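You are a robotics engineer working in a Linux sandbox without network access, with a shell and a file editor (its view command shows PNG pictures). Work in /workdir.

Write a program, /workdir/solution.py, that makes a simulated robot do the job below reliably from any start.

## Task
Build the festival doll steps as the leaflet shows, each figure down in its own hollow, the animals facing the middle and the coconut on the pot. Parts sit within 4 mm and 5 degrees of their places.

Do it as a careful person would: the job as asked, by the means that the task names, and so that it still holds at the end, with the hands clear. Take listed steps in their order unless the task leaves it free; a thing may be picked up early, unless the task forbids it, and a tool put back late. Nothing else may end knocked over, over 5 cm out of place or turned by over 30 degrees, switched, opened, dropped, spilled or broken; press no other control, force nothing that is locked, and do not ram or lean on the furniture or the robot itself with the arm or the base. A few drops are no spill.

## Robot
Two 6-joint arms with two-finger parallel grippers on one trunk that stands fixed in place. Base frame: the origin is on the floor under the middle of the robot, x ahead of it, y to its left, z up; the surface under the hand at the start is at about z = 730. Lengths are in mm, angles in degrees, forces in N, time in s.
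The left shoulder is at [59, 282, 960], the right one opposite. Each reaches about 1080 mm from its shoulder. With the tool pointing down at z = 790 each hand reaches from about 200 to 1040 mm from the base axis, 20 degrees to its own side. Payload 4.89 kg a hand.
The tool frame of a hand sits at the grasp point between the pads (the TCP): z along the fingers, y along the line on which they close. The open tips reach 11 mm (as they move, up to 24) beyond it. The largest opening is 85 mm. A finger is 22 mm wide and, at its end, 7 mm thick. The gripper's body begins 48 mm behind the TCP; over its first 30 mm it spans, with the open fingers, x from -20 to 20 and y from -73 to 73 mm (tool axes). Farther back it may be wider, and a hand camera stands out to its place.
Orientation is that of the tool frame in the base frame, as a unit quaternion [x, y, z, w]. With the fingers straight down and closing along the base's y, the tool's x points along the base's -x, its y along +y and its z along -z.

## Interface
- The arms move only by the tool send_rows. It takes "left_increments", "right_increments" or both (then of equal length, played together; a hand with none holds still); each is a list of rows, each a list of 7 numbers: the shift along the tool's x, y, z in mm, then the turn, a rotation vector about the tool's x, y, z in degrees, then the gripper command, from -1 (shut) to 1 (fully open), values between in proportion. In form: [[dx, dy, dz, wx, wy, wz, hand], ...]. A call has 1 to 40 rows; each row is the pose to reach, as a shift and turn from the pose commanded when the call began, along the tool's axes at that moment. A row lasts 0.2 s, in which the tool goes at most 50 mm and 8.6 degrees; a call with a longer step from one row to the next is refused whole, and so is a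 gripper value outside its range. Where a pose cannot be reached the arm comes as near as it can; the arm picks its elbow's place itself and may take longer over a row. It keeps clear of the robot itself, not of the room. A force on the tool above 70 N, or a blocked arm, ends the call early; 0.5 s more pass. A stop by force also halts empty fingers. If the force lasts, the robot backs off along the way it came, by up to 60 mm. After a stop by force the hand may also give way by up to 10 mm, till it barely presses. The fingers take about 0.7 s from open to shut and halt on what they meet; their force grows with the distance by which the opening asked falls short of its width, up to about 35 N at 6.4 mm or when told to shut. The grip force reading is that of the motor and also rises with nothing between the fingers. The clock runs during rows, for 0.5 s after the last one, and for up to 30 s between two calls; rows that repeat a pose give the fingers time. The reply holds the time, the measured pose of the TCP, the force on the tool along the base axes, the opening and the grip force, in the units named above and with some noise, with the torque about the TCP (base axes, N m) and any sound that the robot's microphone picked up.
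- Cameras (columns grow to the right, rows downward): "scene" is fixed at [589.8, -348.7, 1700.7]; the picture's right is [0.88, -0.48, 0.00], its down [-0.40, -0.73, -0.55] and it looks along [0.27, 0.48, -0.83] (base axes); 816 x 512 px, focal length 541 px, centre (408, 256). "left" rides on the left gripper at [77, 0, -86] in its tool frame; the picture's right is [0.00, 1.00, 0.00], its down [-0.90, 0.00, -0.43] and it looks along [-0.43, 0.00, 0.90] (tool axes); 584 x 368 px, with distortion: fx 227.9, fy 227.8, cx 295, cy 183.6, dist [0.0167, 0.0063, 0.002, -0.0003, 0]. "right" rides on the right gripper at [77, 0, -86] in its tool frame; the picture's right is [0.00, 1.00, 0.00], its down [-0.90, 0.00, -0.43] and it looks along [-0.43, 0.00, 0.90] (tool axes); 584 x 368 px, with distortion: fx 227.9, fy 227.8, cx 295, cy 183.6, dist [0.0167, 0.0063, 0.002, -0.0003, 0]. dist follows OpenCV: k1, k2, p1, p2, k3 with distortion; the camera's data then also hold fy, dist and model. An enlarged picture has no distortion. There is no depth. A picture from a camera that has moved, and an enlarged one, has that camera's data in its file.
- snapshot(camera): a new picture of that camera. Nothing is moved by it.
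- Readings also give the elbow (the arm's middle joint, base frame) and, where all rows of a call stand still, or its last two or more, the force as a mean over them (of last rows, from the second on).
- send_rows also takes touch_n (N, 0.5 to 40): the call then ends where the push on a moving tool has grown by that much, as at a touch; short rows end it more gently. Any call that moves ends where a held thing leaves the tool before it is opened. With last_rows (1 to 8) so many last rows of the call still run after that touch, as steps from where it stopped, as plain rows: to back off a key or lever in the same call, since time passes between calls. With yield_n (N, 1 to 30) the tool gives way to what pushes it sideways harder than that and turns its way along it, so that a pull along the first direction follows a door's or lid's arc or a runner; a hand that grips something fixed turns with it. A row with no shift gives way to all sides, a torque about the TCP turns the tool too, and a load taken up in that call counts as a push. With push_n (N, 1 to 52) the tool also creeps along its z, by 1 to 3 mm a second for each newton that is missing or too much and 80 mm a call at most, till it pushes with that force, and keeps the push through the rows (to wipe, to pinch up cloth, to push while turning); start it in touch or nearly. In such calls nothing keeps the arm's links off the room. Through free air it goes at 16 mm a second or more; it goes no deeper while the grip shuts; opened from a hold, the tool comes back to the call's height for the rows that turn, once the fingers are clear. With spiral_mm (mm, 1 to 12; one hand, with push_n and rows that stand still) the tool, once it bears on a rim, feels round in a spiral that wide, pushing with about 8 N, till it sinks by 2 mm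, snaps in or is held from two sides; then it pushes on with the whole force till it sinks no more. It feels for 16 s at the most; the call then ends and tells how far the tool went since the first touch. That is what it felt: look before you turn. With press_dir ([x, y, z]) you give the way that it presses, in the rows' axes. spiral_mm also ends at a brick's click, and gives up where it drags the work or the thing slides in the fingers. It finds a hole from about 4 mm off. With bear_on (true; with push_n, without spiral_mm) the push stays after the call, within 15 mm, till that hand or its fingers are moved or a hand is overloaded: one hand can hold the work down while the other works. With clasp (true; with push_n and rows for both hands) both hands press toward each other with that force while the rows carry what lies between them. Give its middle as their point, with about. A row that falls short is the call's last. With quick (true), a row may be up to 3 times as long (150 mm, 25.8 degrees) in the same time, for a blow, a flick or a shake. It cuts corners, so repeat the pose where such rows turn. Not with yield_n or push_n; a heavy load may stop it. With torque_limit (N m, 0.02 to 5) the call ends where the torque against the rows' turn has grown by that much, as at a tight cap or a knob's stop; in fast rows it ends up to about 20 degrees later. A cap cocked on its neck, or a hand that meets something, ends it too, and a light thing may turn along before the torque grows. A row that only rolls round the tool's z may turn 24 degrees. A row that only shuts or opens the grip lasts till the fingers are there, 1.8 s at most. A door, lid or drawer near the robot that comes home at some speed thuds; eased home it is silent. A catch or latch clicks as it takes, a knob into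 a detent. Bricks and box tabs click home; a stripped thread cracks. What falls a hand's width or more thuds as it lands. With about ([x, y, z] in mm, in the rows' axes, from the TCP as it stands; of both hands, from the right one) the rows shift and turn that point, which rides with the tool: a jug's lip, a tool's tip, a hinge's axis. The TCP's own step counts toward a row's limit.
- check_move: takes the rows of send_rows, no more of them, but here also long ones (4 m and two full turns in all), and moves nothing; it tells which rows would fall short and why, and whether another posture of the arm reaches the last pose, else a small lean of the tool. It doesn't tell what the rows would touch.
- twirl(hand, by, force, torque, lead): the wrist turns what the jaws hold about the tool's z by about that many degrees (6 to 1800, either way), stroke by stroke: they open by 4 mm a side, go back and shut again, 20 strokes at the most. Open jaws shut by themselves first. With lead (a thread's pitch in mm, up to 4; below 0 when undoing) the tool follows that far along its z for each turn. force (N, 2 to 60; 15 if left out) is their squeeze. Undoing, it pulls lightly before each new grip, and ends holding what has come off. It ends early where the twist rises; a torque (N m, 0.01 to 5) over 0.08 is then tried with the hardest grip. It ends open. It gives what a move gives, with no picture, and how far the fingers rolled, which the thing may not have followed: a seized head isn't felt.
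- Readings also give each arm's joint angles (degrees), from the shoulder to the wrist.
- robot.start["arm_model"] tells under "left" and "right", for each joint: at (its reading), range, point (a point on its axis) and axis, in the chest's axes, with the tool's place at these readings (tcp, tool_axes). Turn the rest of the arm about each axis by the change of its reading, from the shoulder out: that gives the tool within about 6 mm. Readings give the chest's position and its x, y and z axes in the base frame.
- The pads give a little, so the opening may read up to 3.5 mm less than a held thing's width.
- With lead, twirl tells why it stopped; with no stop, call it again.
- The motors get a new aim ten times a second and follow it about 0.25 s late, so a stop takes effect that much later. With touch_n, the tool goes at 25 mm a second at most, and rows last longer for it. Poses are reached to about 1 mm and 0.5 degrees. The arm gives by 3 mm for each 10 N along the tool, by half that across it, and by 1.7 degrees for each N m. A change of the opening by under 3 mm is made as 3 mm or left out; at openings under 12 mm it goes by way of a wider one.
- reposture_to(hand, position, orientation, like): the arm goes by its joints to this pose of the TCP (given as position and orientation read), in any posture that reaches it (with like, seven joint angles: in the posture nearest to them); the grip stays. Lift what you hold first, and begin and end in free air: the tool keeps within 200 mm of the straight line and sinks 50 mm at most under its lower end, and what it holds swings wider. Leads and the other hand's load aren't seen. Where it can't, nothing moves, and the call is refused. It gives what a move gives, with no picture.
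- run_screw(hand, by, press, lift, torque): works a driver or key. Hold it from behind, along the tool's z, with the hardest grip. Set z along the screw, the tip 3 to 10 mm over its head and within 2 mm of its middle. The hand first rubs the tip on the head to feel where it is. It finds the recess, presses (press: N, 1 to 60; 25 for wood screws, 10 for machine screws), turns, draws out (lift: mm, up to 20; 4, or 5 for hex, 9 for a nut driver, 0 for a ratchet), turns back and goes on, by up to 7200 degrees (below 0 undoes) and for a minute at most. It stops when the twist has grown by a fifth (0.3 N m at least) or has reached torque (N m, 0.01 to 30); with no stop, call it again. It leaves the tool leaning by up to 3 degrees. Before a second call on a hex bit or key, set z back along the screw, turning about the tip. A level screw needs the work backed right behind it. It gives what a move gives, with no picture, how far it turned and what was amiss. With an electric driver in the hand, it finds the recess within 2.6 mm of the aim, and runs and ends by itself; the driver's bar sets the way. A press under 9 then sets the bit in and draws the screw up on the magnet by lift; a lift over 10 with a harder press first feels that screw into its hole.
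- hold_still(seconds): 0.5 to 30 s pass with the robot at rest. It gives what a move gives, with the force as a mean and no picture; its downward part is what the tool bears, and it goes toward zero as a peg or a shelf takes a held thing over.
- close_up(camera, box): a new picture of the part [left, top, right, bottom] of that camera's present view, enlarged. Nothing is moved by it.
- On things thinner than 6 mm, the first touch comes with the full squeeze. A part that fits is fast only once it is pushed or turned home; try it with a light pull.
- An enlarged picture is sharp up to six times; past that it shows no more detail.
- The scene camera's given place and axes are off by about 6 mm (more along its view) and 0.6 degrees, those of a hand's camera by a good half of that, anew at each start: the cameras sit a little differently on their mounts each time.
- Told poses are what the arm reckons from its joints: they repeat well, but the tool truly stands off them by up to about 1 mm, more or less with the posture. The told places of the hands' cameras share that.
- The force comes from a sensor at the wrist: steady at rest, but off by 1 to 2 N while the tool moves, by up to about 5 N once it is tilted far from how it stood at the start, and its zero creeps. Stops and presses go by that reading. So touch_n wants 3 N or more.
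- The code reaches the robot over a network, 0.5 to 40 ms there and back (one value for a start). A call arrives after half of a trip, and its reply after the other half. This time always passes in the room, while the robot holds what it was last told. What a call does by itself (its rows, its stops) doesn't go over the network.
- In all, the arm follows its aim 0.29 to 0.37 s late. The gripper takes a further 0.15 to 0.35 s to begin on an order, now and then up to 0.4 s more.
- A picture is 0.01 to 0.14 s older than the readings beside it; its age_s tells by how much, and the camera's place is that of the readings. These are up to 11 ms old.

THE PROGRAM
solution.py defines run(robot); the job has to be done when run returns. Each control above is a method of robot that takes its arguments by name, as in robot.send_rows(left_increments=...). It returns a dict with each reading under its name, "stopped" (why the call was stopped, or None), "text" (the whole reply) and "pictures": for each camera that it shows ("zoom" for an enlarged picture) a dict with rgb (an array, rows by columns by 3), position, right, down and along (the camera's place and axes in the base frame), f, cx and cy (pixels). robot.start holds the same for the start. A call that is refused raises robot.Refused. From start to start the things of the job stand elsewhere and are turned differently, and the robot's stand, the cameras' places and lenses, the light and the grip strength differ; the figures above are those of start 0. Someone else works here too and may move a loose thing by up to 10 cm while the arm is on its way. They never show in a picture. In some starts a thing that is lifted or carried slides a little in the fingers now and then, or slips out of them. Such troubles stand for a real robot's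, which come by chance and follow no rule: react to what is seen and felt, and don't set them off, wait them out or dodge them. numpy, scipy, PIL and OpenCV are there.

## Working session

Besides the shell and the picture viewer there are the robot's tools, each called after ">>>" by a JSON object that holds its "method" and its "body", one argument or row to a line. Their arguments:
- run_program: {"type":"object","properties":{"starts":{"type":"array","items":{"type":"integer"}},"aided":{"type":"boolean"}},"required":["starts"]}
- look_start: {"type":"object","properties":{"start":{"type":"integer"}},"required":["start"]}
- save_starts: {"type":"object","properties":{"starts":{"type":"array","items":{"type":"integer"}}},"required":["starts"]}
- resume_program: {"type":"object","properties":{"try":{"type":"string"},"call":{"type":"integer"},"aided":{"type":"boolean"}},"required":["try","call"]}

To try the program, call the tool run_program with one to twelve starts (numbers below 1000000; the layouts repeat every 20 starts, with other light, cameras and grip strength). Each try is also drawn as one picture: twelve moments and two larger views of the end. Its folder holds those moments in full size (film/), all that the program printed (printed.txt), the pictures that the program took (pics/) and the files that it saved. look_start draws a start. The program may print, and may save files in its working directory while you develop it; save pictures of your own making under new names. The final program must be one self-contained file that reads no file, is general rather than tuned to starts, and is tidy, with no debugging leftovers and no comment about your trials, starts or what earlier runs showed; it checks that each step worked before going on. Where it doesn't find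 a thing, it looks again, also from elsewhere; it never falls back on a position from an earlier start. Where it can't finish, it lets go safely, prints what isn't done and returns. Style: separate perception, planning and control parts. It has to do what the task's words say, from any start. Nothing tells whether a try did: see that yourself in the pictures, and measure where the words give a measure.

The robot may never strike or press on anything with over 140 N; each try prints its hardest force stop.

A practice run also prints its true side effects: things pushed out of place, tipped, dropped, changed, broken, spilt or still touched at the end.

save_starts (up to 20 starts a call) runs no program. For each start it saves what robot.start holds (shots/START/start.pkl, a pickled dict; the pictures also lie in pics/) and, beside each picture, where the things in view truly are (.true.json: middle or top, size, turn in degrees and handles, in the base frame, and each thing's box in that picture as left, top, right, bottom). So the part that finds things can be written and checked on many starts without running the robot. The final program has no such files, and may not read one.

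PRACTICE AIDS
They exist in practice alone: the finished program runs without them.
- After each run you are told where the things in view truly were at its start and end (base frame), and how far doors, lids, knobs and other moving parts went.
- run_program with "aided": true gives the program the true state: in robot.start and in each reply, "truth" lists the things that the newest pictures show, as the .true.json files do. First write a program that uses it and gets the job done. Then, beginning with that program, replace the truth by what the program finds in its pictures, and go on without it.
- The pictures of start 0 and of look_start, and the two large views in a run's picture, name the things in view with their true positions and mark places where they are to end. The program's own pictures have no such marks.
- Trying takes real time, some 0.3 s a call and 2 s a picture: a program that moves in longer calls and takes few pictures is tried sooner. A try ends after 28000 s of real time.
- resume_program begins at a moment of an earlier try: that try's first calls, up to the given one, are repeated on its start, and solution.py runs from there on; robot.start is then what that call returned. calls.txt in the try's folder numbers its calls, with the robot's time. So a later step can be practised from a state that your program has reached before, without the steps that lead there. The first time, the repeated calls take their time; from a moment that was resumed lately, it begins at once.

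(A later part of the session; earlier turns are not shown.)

```bash
cd /workdir; free -m; ls runs | tail -20; wc -l src/*.py; for s in 2 5 9; do echo == $s; ls runs/013_start$s*/ ; tail -15 runs/013_start$s*/log.txt; done
```

```text
               total        used        free      shared  buff/cache   available
Mem:            3984         331        3551          13         320        3653
Swap:              0           0           0
008_start2
009_start3
010_start0
010_start1
010_start10
010_start15
010_start18
010_start5
010_start8
011_start0
011_start2
011_start5
011_start9
012_start2
013_start0
013_start13
013_start17
013_start2
013_start5
013_start9
  232 src/a_geometry.py
  297 src/b_models.py
  113 src/c_body.py
  308 src/d_vision.py
  247 src/e_world.py
  300 src/f_planning.py
  101 src/g_control.py
  233 src/h_job.py
 1831 total
== 2
calls.txt
film
film.png
log.txt
ov
pics
printed.txt
solution.py
  63.0 c26   look 13 right f266
  63.0 c26   calib right True [-1.06  2.43  1.3  -0.3  -0.07  0.22] (855.7 228.5 731.2 y10.1 l0.1)
  68.9 c27   travel right 2 (733 -122 1058 t5 a22) e66 err1.3
  68.9 c28   look 14 right f308
  68.9 c28   discover tray of figures (832.8 -98.7 730.4 y-1.0 l0.0) 0.53 
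  73.0 c29   travel right 2 (779 -121 983 t5 a22) e63 err0.3
  73.0 c30   look 15 right f443
  73.0 c31   look 16 right f378
  73.0 c32   look 17 right f469
  73.0 c33   look 18 right f536
  76.1 c34   travel right 2 (803 -192 969 t15 a72) e69 err0.6
  76.1 c35   look 19 right f447
  76.1 c36   look 20 right f556
  76.1 c37   look 21 right f407
  76.1 c38   look 22 right f640
== 5
calls.txt
film
film.png
log.txt
ov
pics
printed.txt
solution.py
  63.8 c26   look 13 right f282
  63.8 c26   calib right True [-0.89  1.93  4.4   0.02  0.05  0.11] (793.8 228.0 732.6 y1.2 l0.1)
  69.2 c27   travel right 2 (734 -122 1059 t5 a22) e66 err0.7
  69.2 c28   look 14 right f307
  69.2 c28   discover tray of figures (809.8 -78.6 732.0 y2.5 l0.1) 0.51 
  73.6 c29   travel right 2 (757 -103 985 t5 a24) e66 err0.4
  73.6 c30   look 15 right f441
  73.6 c31   look 16 right f378
  73.6 c32   look 17 right f471
  73.6 c33   look 18 right f534
  76.7 c34   travel right 2 (783 -173 971 t15 a74) e72 err0.7
  76.7 c35   look 19 right f443
  76.7 c36   look 20 right f543
  76.7 c37   look 21 right f402
  76.7 c38   look 22 right f631
== 9
calls.txt
film
film.png
log.txt
ov
pics
printed.txt
solution.py
  64.5 c26   look 13 right f289
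  64.5 c26   calib right True [ 3.41 -0.65  0.99  0.1  -0.3   0.06] (862.5 226.7 730.5 y-3.5 l0.1)
  70.5 c27   travel right 2 (735 -122 1059 t5 a22) e65 err0.4
  70.5 c28   look 14 right f305
  70.5 c28   discover tray of figures (816.4 -82.0 729.8 y4.6 l0.0) 0.52 
  75.0 c29   travel right 2 (763 -106 983 t5 a23) e66 err0.3
  75.0 c30   look 15 right f437
  75.0 c31   look 16 right f381
  75.0 c32   look 17 right f490
  75.0 c33   look 18 right f546
  78.4 c34   travel right 2 (789 -176 969 t15 a74) e71 err0.6
  78.4 c35   look 19 right f438
  78.4 c36   look 20 right f530
  78.4 c37   look 21 right f406
  78.4 c38   look 22 right f631
```

```bash
cd /workdir; cat src/a_geometry.py src/b_models.py
```

```text
"""Builds the festival doll steps with a two-armed robot.

The file has five parts: geometry, the models of the things, perception,
planning and control, followed by the job itself. Lengths are in mm, angles in
degrees, poses are 4 x 4 matrices in the robot's base frame.
"""
import functools
import itertools
from dataclasses import dataclass, field, replace

import cv2
import numpy as np
from scipy.spatial import ConvexHull
from scipy.spatial.transform import Rotation

# =============================================================================
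# Geometry
# =============================================================================

X, Y, Z = np.eye(3)


def unit(v):
    v = np.asarray(v, float)
    return v / np.maximum(np.linalg.norm(v, axis=-1, keepdims=True), 1e-12)


def dot(a, b):
    return np.sum(a * b, axis=-1)


def frame(rotation=None, origin=(0, 0, 0)):
    pose = np.eye(4)
    if rotation is not None:
        pose[:3, :3] = rotation
    pose[:3, 3] = origin
    return pose


def shift(x=0.0, y=0.0, z=0.0):
    return frame(None, (x, y, z))


def turn(axis, degrees):
    return frame(cv2.Rodrigues(np.radians(degrees) * np.asarray(axis, float))[0])


def twist(step):
    """The pose for a shift and a rotation vector, given as six numbers."""
    return frame(cv2.Rodrigues(np.radians(np.asarray(step[3:6], float)))[0], step[:3])


def untwist(pose):
    return np.r_[pose[:3, 3], Rotation.from_matrix(pose[:3, :3]).as_rotvec(degrees=True)]


def inverse(pose):
    return frame(pose[:3, :3].T, -pose[:3, :3].T @ pose[:3, 3])


def carry(pose, points):
    return np.asarray(points, float) @ pose[:3, :3].T + pose[:3, 3]


def apart(a, b):
    """The distance and the angle between two poses."""
    cosine = (np.sum(a[:3, :3] * b[:3, :3]) - 1) / 2
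    return np.linalg.norm(a[:3, 3] - b[:3, 3]), np.degrees(np.arccos(np.clip(cosine, -1, 1)))


def between(a, b, share):
    return a @ twist(share * untwist(inverse(a) @ b))


def heading(pose):
    return np.degrees(np.arctan2(pose[1, 0], pose[0, 0]))


def lean(pose):
    return np.degrees(np.arccos(np.clip(pose[2, 2], -1, 1)))


def wrap(degrees):
    return (degrees + 180.0) % 360.0 - 180.0


def box(x0, x1, y0, y1, z0, z1):
    return np.array(list(itertools.product((x0, x1), (y0, y1), (z0, z1))), float)


def prism(outline, width, middle=0.0):
    """An outline in x and z, drawn out along y."""
    return np.array([(x, middle + s * width / 2, z) for x, z in outline for s in (-1, 1)], float)


def circle(x, y, radius, corners=24):
    a = np.arange(corners) * 2 * np.pi / corners
    return np.c_[x + radius * np.cos(a), y + radius * np.sin(a)]


def lathe(profile, corners=24):
    """A profile of (radius, height) turned about z."""
    return np.vstack([np.c_[circle(0, 0, r, corners), np.full(corners, z)] for r, z in profile])


def level(outline, z):
    return np.c_[np.asarray(outline, float), np.full(len(outline), z)]


def rectangle(x, y, dx, dy):
    return [(x - dx / 2, y - dy / 2), (x + dx / 2, y - dy / 2), (x + dx / 2, y + dy / 2), (x - dx / 2, y + dy / 2)]


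def along(a, b, spacing):
    count = max(1, int(round(np.linalg.norm(b - a) / spacing)))
    return a + (b - a) * ((np.arange(count) + 0.5) / count)[:, None]


def grid(middle, first, second, step):
    """Points about the middle, out to the two given vectors either way."""
    a, b = (np.linspace(-1, 1, 2 * int(round(np.linalg.norm(v) / step)) + 1) for v in (first, second))
    return (middle + a[:, None, None] * first + b[:, None] * second).reshape(-1, 3)


class Solids:
    """A union of convex solids, each given by its corner points."""

    def __init__(self, pieces):
        self.hulls = [ConvexHull(points) for points in pieces]
        planes = [h.equations[np.unique(h.equations.round(3) + 0.0, axis=0, return_index=True)[1]] for h in self.hulls]
        self.first = np.cumsum([0] + [len(p) for p in planes[:-1]])
        self.planes = np.vstack(planes).astype(np.float32)
        self.corners = np.vstack([h.points[h.vertices] for h in self.hulls])
        self.low, self.high = self.corners.min(0), self.corners.max(0)
        self.middle = (self.low + self.high) / 2
        self.radius = np.linalg.norm(self.corners - self.middle, axis=1).max()

    def heights(self, points):
        return np.asarray(points, np.float32) @ self.planes[:, :3].T + self.planes[:, 3]

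    def gaps(self, points):
        """How far each point lies outside each solid (never overstated; below 0 inside)."""
        return np.maximum.reduceat(self.heights(points), self.first, axis=1)

    def gap(self, points):
        return self.gaps(points).min(1)

    def hides(self, points, eye, skin=0.2):
        """Whether the line from each point to the eye passes through a solid."""
        hidden = np.zeros(len(points), bool)
        near = np.linalg.norm(np.cross(self.middle - eye, unit(points - eye)), axis=1) < self.radius - min(skin, 0)
        if near.any():
            start = self.heights(points[near]) + np.float32(skin)
            slope = self.heights(eye[None]) + np.float32(skin) - start
            cut = -start / np.where(np.abs(slope) < 1e-6, np.float32(1e-6), slope)
            enter = np.maximum.reduceat(np.where(slope <= -1e-6, cut, 0), self.first, axis=1)
            leave = np.minimum.reduceat(np.where(slope > -1e-6, cut, 1), self.first, axis=1)
            hidden[near] = (np.maximum(enter, 0) < np.minimum(leave, 1)).any(1)
        return hidden

    def edges(self):
        """Each edge as (index of its solid, one end, other end, normals of its two faces)."""
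        for index, hull in enumerate(self.hulls):
            normals = hull.equations[:, :3]
            for face, others in enumerate(hull.neighbors):
                for k, other in enumerate(others):
                    if other > face and normals[face] @ normals[other] < 0.9999:
                        a, b = hull.points[np.delete(hull.simplices[face], k)]
                        yield index, a, b, normals[face], normals[other]

    def surface(self, spacing):
        """Evenly spread points on the outside, with their normals and the index of their solid."""
        rng = np.random.default_rng(0)
        found = []
        for index, hull in enumerate(self.hulls):
            triangles = hull.points[hull.simplices]
            area = np.linalg.norm(np.cross(triangles[:, 1] - triangles[:, 0], triangles[:, 2] - triangles[:, 0]), axis=1) / 2
            count = int(np.ceil(area.sum() / spacing ** 2))
            pick = np.searchsorted(np.cumsum(area), (np.arange(count) + 0.5) * area.sum() / count)
            points = np.einsum("nk,nkd->nd", rng.dirichlet((1, 1, 1), count), triangles[pick])
            found.append(np.c_[points, hull.equations[pick, :3], np.full(count, index)])
        found = np.vstack(found)
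        found = found[self.gap(found[:, :3] + 0.1 * found[:, 3:6]) > 0]
        return found[:, :3], found[:, 3:6], found[:, 6].astype(int)


class Shape(Solids):
    """Coloured solids, with points on the edges and faces by which a camera knows them."""

    def __init__(self, pieces, lines=(), paint=None, spacing=1.5, tolerance=0.25):
        super().__init__([points for _, points in pieces])
        self.spacing, self.tolerance = spacing, tolerance
        colours = np.array([colour for colour, _ in pieces])
        self._sample_edges(colours, lines, spacing)
        self.face_points, self.face_normals, owner = self.surface(1.5 * spacing)
        self.face_colours = colours[owner].astype("U12")
        if paint:
            self.face_colours = paint(self.face_points, self.face_normals, self.face_colours)

    def _sample_edges(self, colours, lines, spacing):
        rows = [np.c_[p, np.tile(np.r_[unit(b - a), n1, n2, index], (len(p), 1))]
                for index, a, b, n1, n2 in self.edges() for p in [along(a, b, spacing)]]
        rows = np.vstack(rows)
        points, n1, n2, owner = rows[:, :3], rows[:, 6:9], rows[:, 9:12], rows[:, 12].astype(int)
        alike = colours[owner][:, None] == colours[None, :]
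        alike[np.arange(len(rows)), owner] = False
        sharp = dot(n1, n2) < np.cos(np.radians(38))
        keep = self.gap(points) > -0.05
        for a, b in ((n1, n2), (n2, n1)):
            onward = unit(b - a * dot(a, b)[:, None])
            below, above = (((self.gaps(points + 0.3 * onward + s * a) < 0) & alike).any(1) for s in (-0.03, 0.03))
            keep &= ~(below & ~above)
        rows = np.c_[rows[:, :12], sharp][keep]
        for line in lines:
            for a, b in zip(line[:-1], line[1:]):
                p = along(a, b, spacing)
                rows = np.vstack([rows, np.c_[p, np.tile(np.r_[unit(b - a), np.zeros(6), 1], (len(p), 1))]])
        self.edge_points, self.edge_tangents = rows[:, :3], rows[:, 3:6]
        self.edge_normals, self.edge_sharp = rows[:, 6:12].reshape(-1, 2, 3), rows[:, 12] > 0

    def seen_edges(self, eye):
        """Indices of the edge points that show from the eye (in the shape's frame), and which are outline."""
        facing = np.einsum("nkd,nd->nk", self.edge_normals, eye - self.edge_points) > 0
        outline = facing[:, 0] != facing[:, 1]
        index = np.flatnonzero(outline | (self.edge_sharp & (facing.any(1) | ~self.edge_normals.any((1, 2)))))
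        index = index[~self.hides(self.edge_points[index], eye)]
        return index, outline[index]


def loop(points):
    return np.vstack([points, points[:1]])

# =============================================================================
# Models of the things, each in a frame of its own with z up from its underside
# =============================================================================

TABLE_Z = 730.0
TRAY_Z = 738.0
BASE_HEIGHT = 18.0
TREAD_HEIGHT = 11.0
GROOVE_X, GROOVE_Y, GROOVE_DEPTH = 24.5, 98.0, 13.0
HOLLOW_RADIUS, HOLLOW_PITCH, HOLLOW_DEPTH = 17.7, 60.0, 6.0
BASE_HOLLOW_X = -92.5
SIDE_STEPS = ((-63.0, 44.0), (-11.0, 84.0), (41.0, 124.0))
APRON_SEAT = (-77.0, 13.5)
ARCH_SEAT = (74.0, 98.0)
COCONUT_SEAT = 30.0


def hollow_rims(x, z):
    return [loop(level(circle(x, k * HOLLOW_PITCH, HOLLOW_RADIUS, 32), z)) for k in (-1, 0, 1)]


def oval(x, z, rx, rz, corners=16):
    return circle(0, 0, 1, corners) * (rx, rz) + (x, z)


def ball(x, y, z, radius):
    a = np.radians(np.arange(-75, 76, 30))
    return lathe(np.c_[radius * np.cos(a), radius * np.sin(a)], 12) + (x, y, z)


def foot(colour):
    return colour, lathe([(15.8, 0), (16.45, 0.8), (16.45, 7.2), (15.8, 8)])


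def crosswise(outline):
    """A 7 mm board that faces along x."""
    return carry(turn(Z, 90), prism(outline, 7))


def notched_foot(depth, height):
    """The lower part of a board with two notches that straddle the sides."""
    end = [(116, 0), (104.2, 0), (102.7, 1.5), (102.7, height), (116, height)]
    bridge = [(102.7, depth), (93.3, depth), (93.3, height), (102.7, height)]
    middle = [(-91.8, 0), (91.8, 0), (93.3, 1.5), (93.3, height), (-93.3, height), (-93.3, 1.5)]
    return [end, bridge, middle] + [[(-y, z) for y, z in part] for part in (end, bridge)]


def base_shape():
    grooves = [loop(level(rectangle(GROOVE_X, s * GROOVE_Y, 175.3, 8.9), BASE_HEIGHT)) for s in (-1, 1)]
    return Shape([("pale", box(-122.5, 122.5, -120, 120, 0, BASE_HEIGHT))],
                 grooves + hollow_rims(BASE_HOLLOW_X, BASE_HEIGHT), spacing=3, tolerance=0.1)


def tread_shape():
    holes = [loop(level(rectangle(0, s * GROOVE_Y, 15.55, 9.5), TREAD_HEIGHT)) for s in (-1, 1)]
    return Shape([("teal", box(-25, 25, -116, 116, 0, TREAD_HEIGHT))], holes + hollow_rims(0, TREAD_HEIGHT), spacing=2.5, tolerance=0.1)


def side_shape():
    outlines = [[(-87, 0), (-80.85, 0), (-80.85, 42.5), (-82.4, 44), (-87, 44)],
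                [(-80.85, 0), (-73.15, 0), (-73.15, 29), (-80.85, 29)],
                [(-73.15, 0), (-36, 0), (-36, 44), (-71.6, 44), (-73.15, 42.5)],
                [(-36, 0), (16, 0), (16, 84), (-36, 84)],
                [(16, 0), (70.15, 0), (70.15, 122.5), (68.6, 124), (16, 124)],
                [(70.15, 0), (77.85, 0), (77.85, 111), (70.15, 111)],
                [(77.85, 0), (87, 0), (87, 124), (79.4, 124), (77.85, 122.5)]]
    tabs = [np.vstack([box(x - 7, x + 7, -4, 4, z, z + 6.5), box(x - 5, x + 5, -2, 2, z + 6.5, z + 9.5)]) for x, z in SIDE_STEPS]
    return Shape([("wood", p) for p in [prism(o, 8) for o in outlines] + tabs], spacing=2.5, tolerance=0.1)


def apron_shape():
    return Shape([("red", crosswise(o)) for o in notched_foot(15.5, 29)], spacing=2.5, tolerance=0.1)


ARCH_BANDS = (("blue", 72.0, 59.5), ("yellow", 83.5, 68.0), ("red", 102.3, 81.5))
ARCH_BANDS_Z = 22.0


def arch_shape():
    a = np.radians(np.arange(0, 181, 12))
    bow = np.c_[116 * np.cos(a), 30 + 85.5 * np.sin(a)]
    a = np.radians(np.arange(0, 181, 4))
    lines = [np.c_[np.full(len(a), -3.5), ry * np.cos(a), ARCH_BANDS_Z + rz * np.sin(a)] for _, ry, rz in ARCH_BANDS]

    def paint(points, normals, colours):
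        for colour, ry, rz in ARCH_BANDS[::-1]:
            inside = np.hypot(points[:, 1] / ry, (points[:, 2] - ARCH_BANDS_Z) / rz) < 1
            colours[inside & (normals[:, 0] < -0.9)] = colour
        return colours

    return Shape([("yellow", crosswise(o)) for o in notched_foot(13, 30) + [bow]], lines, paint, spacing=3)


def parrot_shape():
    return Shape([
        foot("red"),
        ("gold", box(-3, 3, -3, 3, 8, 16)),
        ("green", prism([(-7, 16.5), (3.3, 16.5), (10.3, 25.5), (9.8, 39.3), (-2.2, 39.3), (-8, 25)], 13.8)),
        ("green", prism([(-8.5, 20), (2.5, 23.3), (4, 33.7), (-2.5, 34.2)], 14.8)),
        ("green", prism([(-23, 12), (-23, 15.5), (-8.3, 25.8), (-6, 19.5)], 7.5)),
        ("green", prism(oval(5.9, 44.1, 8, 8), 11.8)),
        ("red", prism([(12, 47.5), (16.5, 45.5), (18.7, 40), (17, 39.5), (12, 40)], 5.7))])


def elephant_shape():
    return Shape([
        foot("yellow"),
        ("grey", box(-13, -6.3, -7.3, 7.3, 8, 22)), ("grey", box(2, 8.7, -7.3, 7.3, 8, 22)),
        ("grey", prism(oval(-3, 31.3, 16.8, 12.2), 17.6)),
        ("red", box(-11.5, 3, -9.4, 9.4, 26.5, 44)),
        ("grey", prism(oval(13.7, 37.2, 9.1, 9.1), 14.2)),
        ("pink", prism(oval(9.8, 36.4, 4.3, 7), 19.6)),
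        ("grey", prism([(17.5, 30), (22.5, 34), (23, 15.5), (19, 15.5)], 6.5))])


def cow_shape():
    return Shape([
        foot("green"),
        ("white", box(-13.3, -8.3, -6, 6, 8, 22)), ("white", box(4.3, 9.3, -6, 6, 8, 22)),
        ("white", prism(oval(-3, 28, 17, 9), 13.8)),
        ("orange", box(-11.8, -2.3, -7.5, 7.5, 23, 37.3)),
        ("white", prism(oval(3, 36.2, 5.2, 4.9), 11)),
        ("white", prism([(8.5, 35), (10.5, 44), (16, 44), (23.5, 35), (22, 30.7), (14, 30.7)], 11.2)),
        ("red", prism([(10.5, 44), (14, 44), (11.2, 54), (10.8, 54)], 8))])


def tower_shape():
    tiers = [(colour, np.vstack([box(-a, a, -a, a, z, z), box(-b, b, -b, b, z + 10.25, z + 10.25)]))
             for k, colour in enumerate(("orange", "white", "orange", "white"))
             for z, a, b in [(8 + 10.25 * k, 11.9 - 1.4 * k, 11 - 1.4 * k)]]
    return Shape([foot("red")] + tiers + [("gold", lathe([(4.2, 49), (5, 52), (1, 59)], 12))])


def drum_shape():
    return Shape([
        foot("yellow"),
        ("blue", lathe([(12, 8), (16, 19.7), (16, 32), (12.3, 43.7)])),
        ("white", lathe([(12.6, 43.7), (12.6, 45.7)])),
        ("dark", lathe([(5.2, 45.7), (5.2, 46.1)], 16))])


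def lamp_shape():
    return Shape([
        foot("gold"),
        ("gold", lathe([(12, 8), (4, 14)])),
        ("gold", lathe([(4, 14), (4, 26)], 16)),
        ("gold", lathe([(4, 25.5), (13, 29), (13, 39)])),
        ("gold", lathe([(3, 39), (3.5, 45), (1, 51)], 12))])


def pot_shape():
    return Shape([
        foot("gold"),
        ("gold", lathe([(13.5, 8), (20, 14), (20, 24), (18, 27), (13, 31)])),
        ("gold", lathe([(13, 31), (16, 37)]))], [loop(level(circle(0, 0, 11.5), 37))])


def coconut_shape():
    return Shape([
        ("brown", lathe([(9.5, 0), (9.5, 7)])),
        ("green", lathe([(14, 7), (14.5, 13)])),
        ("brown", lathe([(13.6, 13), (13.6, 18.5), (12.4, 21), (4.1, 30.3)])),
        ("brown", lathe([(4.1, 30.3), (2, 35.3)], 16))])


def basket_shape():
    fruit = [("orange", ball(x, y, 30.3, 5.7)) for x, y in circle(0, 0, 8, 6)]
    return Shape([
        foot("purple"),
        ("purple", lathe([(10.5, 8), (16, 15), (16, 27)])),
        ("yellow", ball(0, 0, 38.3, 6))] + fruit)


def tray_shape(width):
    return Shape([("beige", box(-165, 165, -width / 2, width / 2, 0, TRAY_Z - TABLE_Z))], spacing=5, tolerance=0.6)


def leaflet_shape():
    return Shape([("white", carry(turn(Y, 29), box(0, 2, -213, 213, 0, 306)))], spacing=7, tolerance=2.0)


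def blocks_shape(thickness):
    """The small blocks between which a board stands on its tray."""
    return Solids([box(-thickness / 2 - 10, thickness / 2 + 10, y - 9, y + 9, 0, 13) for y in (-62, 62)])


@dataclass
class Pinch:
    """Where the pads may close on a thing: about a point (x, y, z), with the line of closing turned from y
    and pitched about y, and the tips so deep past that point."""
    point: tuple
    width: float
    depths: tuple
    turns: tuple = (0, 180)
    tilts: tuple = tuple(range(0, 81, 10))
    cost: float = 0.0
    pitch: float = 0.0
    in_hollows: bool = False


@dataclass(eq=False)
class Kind:
    """A sort of thing. `fold` counts the turns about z that leave it alike (0: round); `entry` is how
    far it sinks at its place; `blocks` is how its blocks on the tray are turned."""
    name: str
    shape: Shape
    fold: int
    count: int = 1
    entry: float = HOLLOW_DEPTH
    pinches: tuple = ()
    blocks: float = None

    @property
    def is_figure(self):
        return self.shape.radius < 60

    @property
    def spins(self):
        return [turn(Z, yaw) for yaw in np.arange(0, 360, 360 / (self.fold or len(ALL_ROUND)))]

    def rests(self):
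        """The likely poses of such a thing after a fall onto a level top, upright first."""
        hulls, corners = self.shape.hulls, self.shape.corners
        centre = np.average([hull.points[hull.vertices].mean(0) for hull in hulls], axis=0, weights=[hull.volume for hull in hulls])
        faces = ConvexHull(corners).equations
        heights = -faces @ np.r_[centre, 1]
        tipped = unit(level(circle(0, 0, 0.12, 12), 1))
        poses = [np.eye(4)]
        for face, height in sorted(zip(faces, heights), key=lambda entry: entry[1]):
            pose = frame(Rotation.align_vectors([-Z], [face[:3]])[0].as_matrix(), -face[3] * Z)
            steady = ((centre - corners) @ pose[:3, :3].T @ tipped.T).max(0).min() > height + 0.01
            if steady and all((other @ spin)[2, :3] @ pose[2, :3] < 0.95 for other in poses for spin in self.spins):
                poses.append(pose)
        return poses[:5 if self.is_figure else 3]


ALL_ROUND = tuple(range(0, 360, 20))
IN_HOLLOWS = dict(width=31.6, depths=(4.2,), tilts=(0,), in_hollows=True)

BASE = Kind("base", base_shape(), 1, pinches=[Pinch((BASE_HOLLOW_X, y, BASE_HEIGHT), **IN_HOLLOWS) for y in (30, -30)])
SIDE = Kind("side", side_shape(), 1, 2, GROOVE_DEPTH, blocks=90, pinches=[
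    Pinch((x, 0, z), 8, (14, 4), cost=cost) for x, z, cost in ((-8, 70, 0), (35, 108, 0.5), (65, 105, 1), (-55, 30, 2))])
APRON = Kind("apron", apron_shape(), 2, 1, 30.5, blocks=0, pinches=[
    Pinch((0, y, 20), 7, (12, 4), (90, 270), cost=abs(y) / 30) for y in (0, -35, 35)])
ARCH = Kind("arch", arch_shape(), 1, 1, 26, blocks=0, pinches=[
    Pinch((0, 100 * np.cos(a), 30 + 70 * np.sin(a)), 7, (14, 5), (90, 270), tuple(range(0, 91, 10)), abs(np.cos(a)))
    for a in np.radians(np.arange(15, 166, 15))])
TREAD = Kind("tread", tread_shape(), 2, 3, 9.5, [Pinch((0, y, TREAD_HEIGHT), **IN_HOLLOWS) for y in (30, -30)])
PARROT = Kind("parrot", parrot_shape(), 1, 2, pinches=[
    Pinch((0, 0, 30), 14.8, (6,)), Pinch((1, 0, 37), 13.8, (5.5, 3), cost=1),
    Pinch((7.4, 0, 39.3), 21.4, (11,), (90, 270), cost=2, pitch=16)])
ELEPHANT = Kind("elephant", elephant_shape(), 1, 2, pinches=[
    Pinch((-6, 0, 33), 18.8, (8, 4)), Pinch((1.5, 0, 31), 42.7, (8,), (90, 270), cost=2)])
COW = Kind("cow", cow_shape(), 1, 2, pinches=[
    Pinch((-6, 0, 29), 15, (6,)), Pinch((-8, 0, 33), 15, (5, 3), tilts=(20, 30, 40, 44, 60), cost=1),
    Pinch((1.8, 0, 31.2), 44, (8,), (90, 270), cost=4, pitch=-10)])
TOWER = Kind("tower", tower_shape(), 4, pinches=[Pinch((0, 0, 28), 21, (6,), (0, 90, 180, 270))])
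DRUM = Kind("drum", drum_shape(), 0, pinches=[Pinch((0, 0, 26), 32, (9, 4), ALL_ROUND)])
POT = Kind("pot", pot_shape(), 0, pinches=[Pinch((0, 0, 20), 40, (7, 4), ALL_ROUND)])
LAMP = Kind("lamp", lamp_shape(), 0, 2, pinches=[Pinch((0, 0, 34), 26, (11, 5), ALL_ROUND)])
BASKET = Kind("basket", basket_shape(), 6, pinches=[Pinch((0, 0, 21), 32, (8, 4), tuple(range(0, 360, 15)))])
COCONUT = Kind("coconut", coconut_shape(), 0, 1, 7, [Pinch((0, 0, 14), 28.6, (4, 2), ALL_ROUND)])
BOARD_TRAY = Kind("tray of boards", tray_shape(270), 2)
FIGURE_TRAY = Kind("tray of figures", tray_shape(300), 2)
LEAFLET = Kind("leaflet", leaflet_shape(), 1)

KEPT_ON = {BOARD_TRAY: (TREAD, APRON, SIDE),
           FIGURE_TRAY: (ARCH, POT, LAMP, DRUM, BASKET, TOWER, ELEPHANT, PARROT, COW, COCONUT)}


@dataclass(eq=False)
class Place:
    """Where a thing belongs: its pose on the place that bears it, or on the base."""
    name: str
    kind: Kind
    offset: np.ndarray
    bearer: "Place" = None
    thing: "Thing" = None


def leaflet_places():
    """The places in the order of the leaflet's steps."""
    floor = BASE_HEIGHT - GROOVE_DEPTH
    places = [Place(f"{name} side", SIDE, shift(GROOVE_X, y, floor)) for name, y in (("left", GROOVE_Y), ("right", -GROOVE_Y))]
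    places += [Place(kind.name, kind, shift(GROOVE_X + x, 0, floor + z)) for kind, (x, z) in ((ARCH, ARCH_SEAT), (APRON, APRON_SEAT))]
    low, middle, top = (Place(f"{name} tread", TREAD, shift(GROOVE_X + x, 0, floor + z))
                        for name, (x, z) in zip(("low", "middle", "top"), SIDE_STEPS))
    places += [low, middle, top]
    for tread, centre, flank in ((top, POT, PARROT), (middle, TOWER, ELEPHANT), (low, DRUM, COW), (None, BASKET, LAMP)):
        row = shift(0, 0, TREAD_HEIGHT - HOLLOW_DEPTH) if tread else shift(BASE_HOLLOW_X, 0, BASE_HEIGHT - HOLLOW_DEPTH)
        inner = Place(centre.name, centre, row, tread)
        places += [inner] + [Place(f"{name} {flank.name}", flank, row @ shift(0, s * HOLLOW_PITCH) @ turn(Z, -90 * s), tread)
                             for name, s in (("left", 1), ("right", -1))]
        if centre is POT:
            places.append(Place("coconut", COCONUT, shift(0, 0, COCONUT_SEAT), inner))
    return places
```

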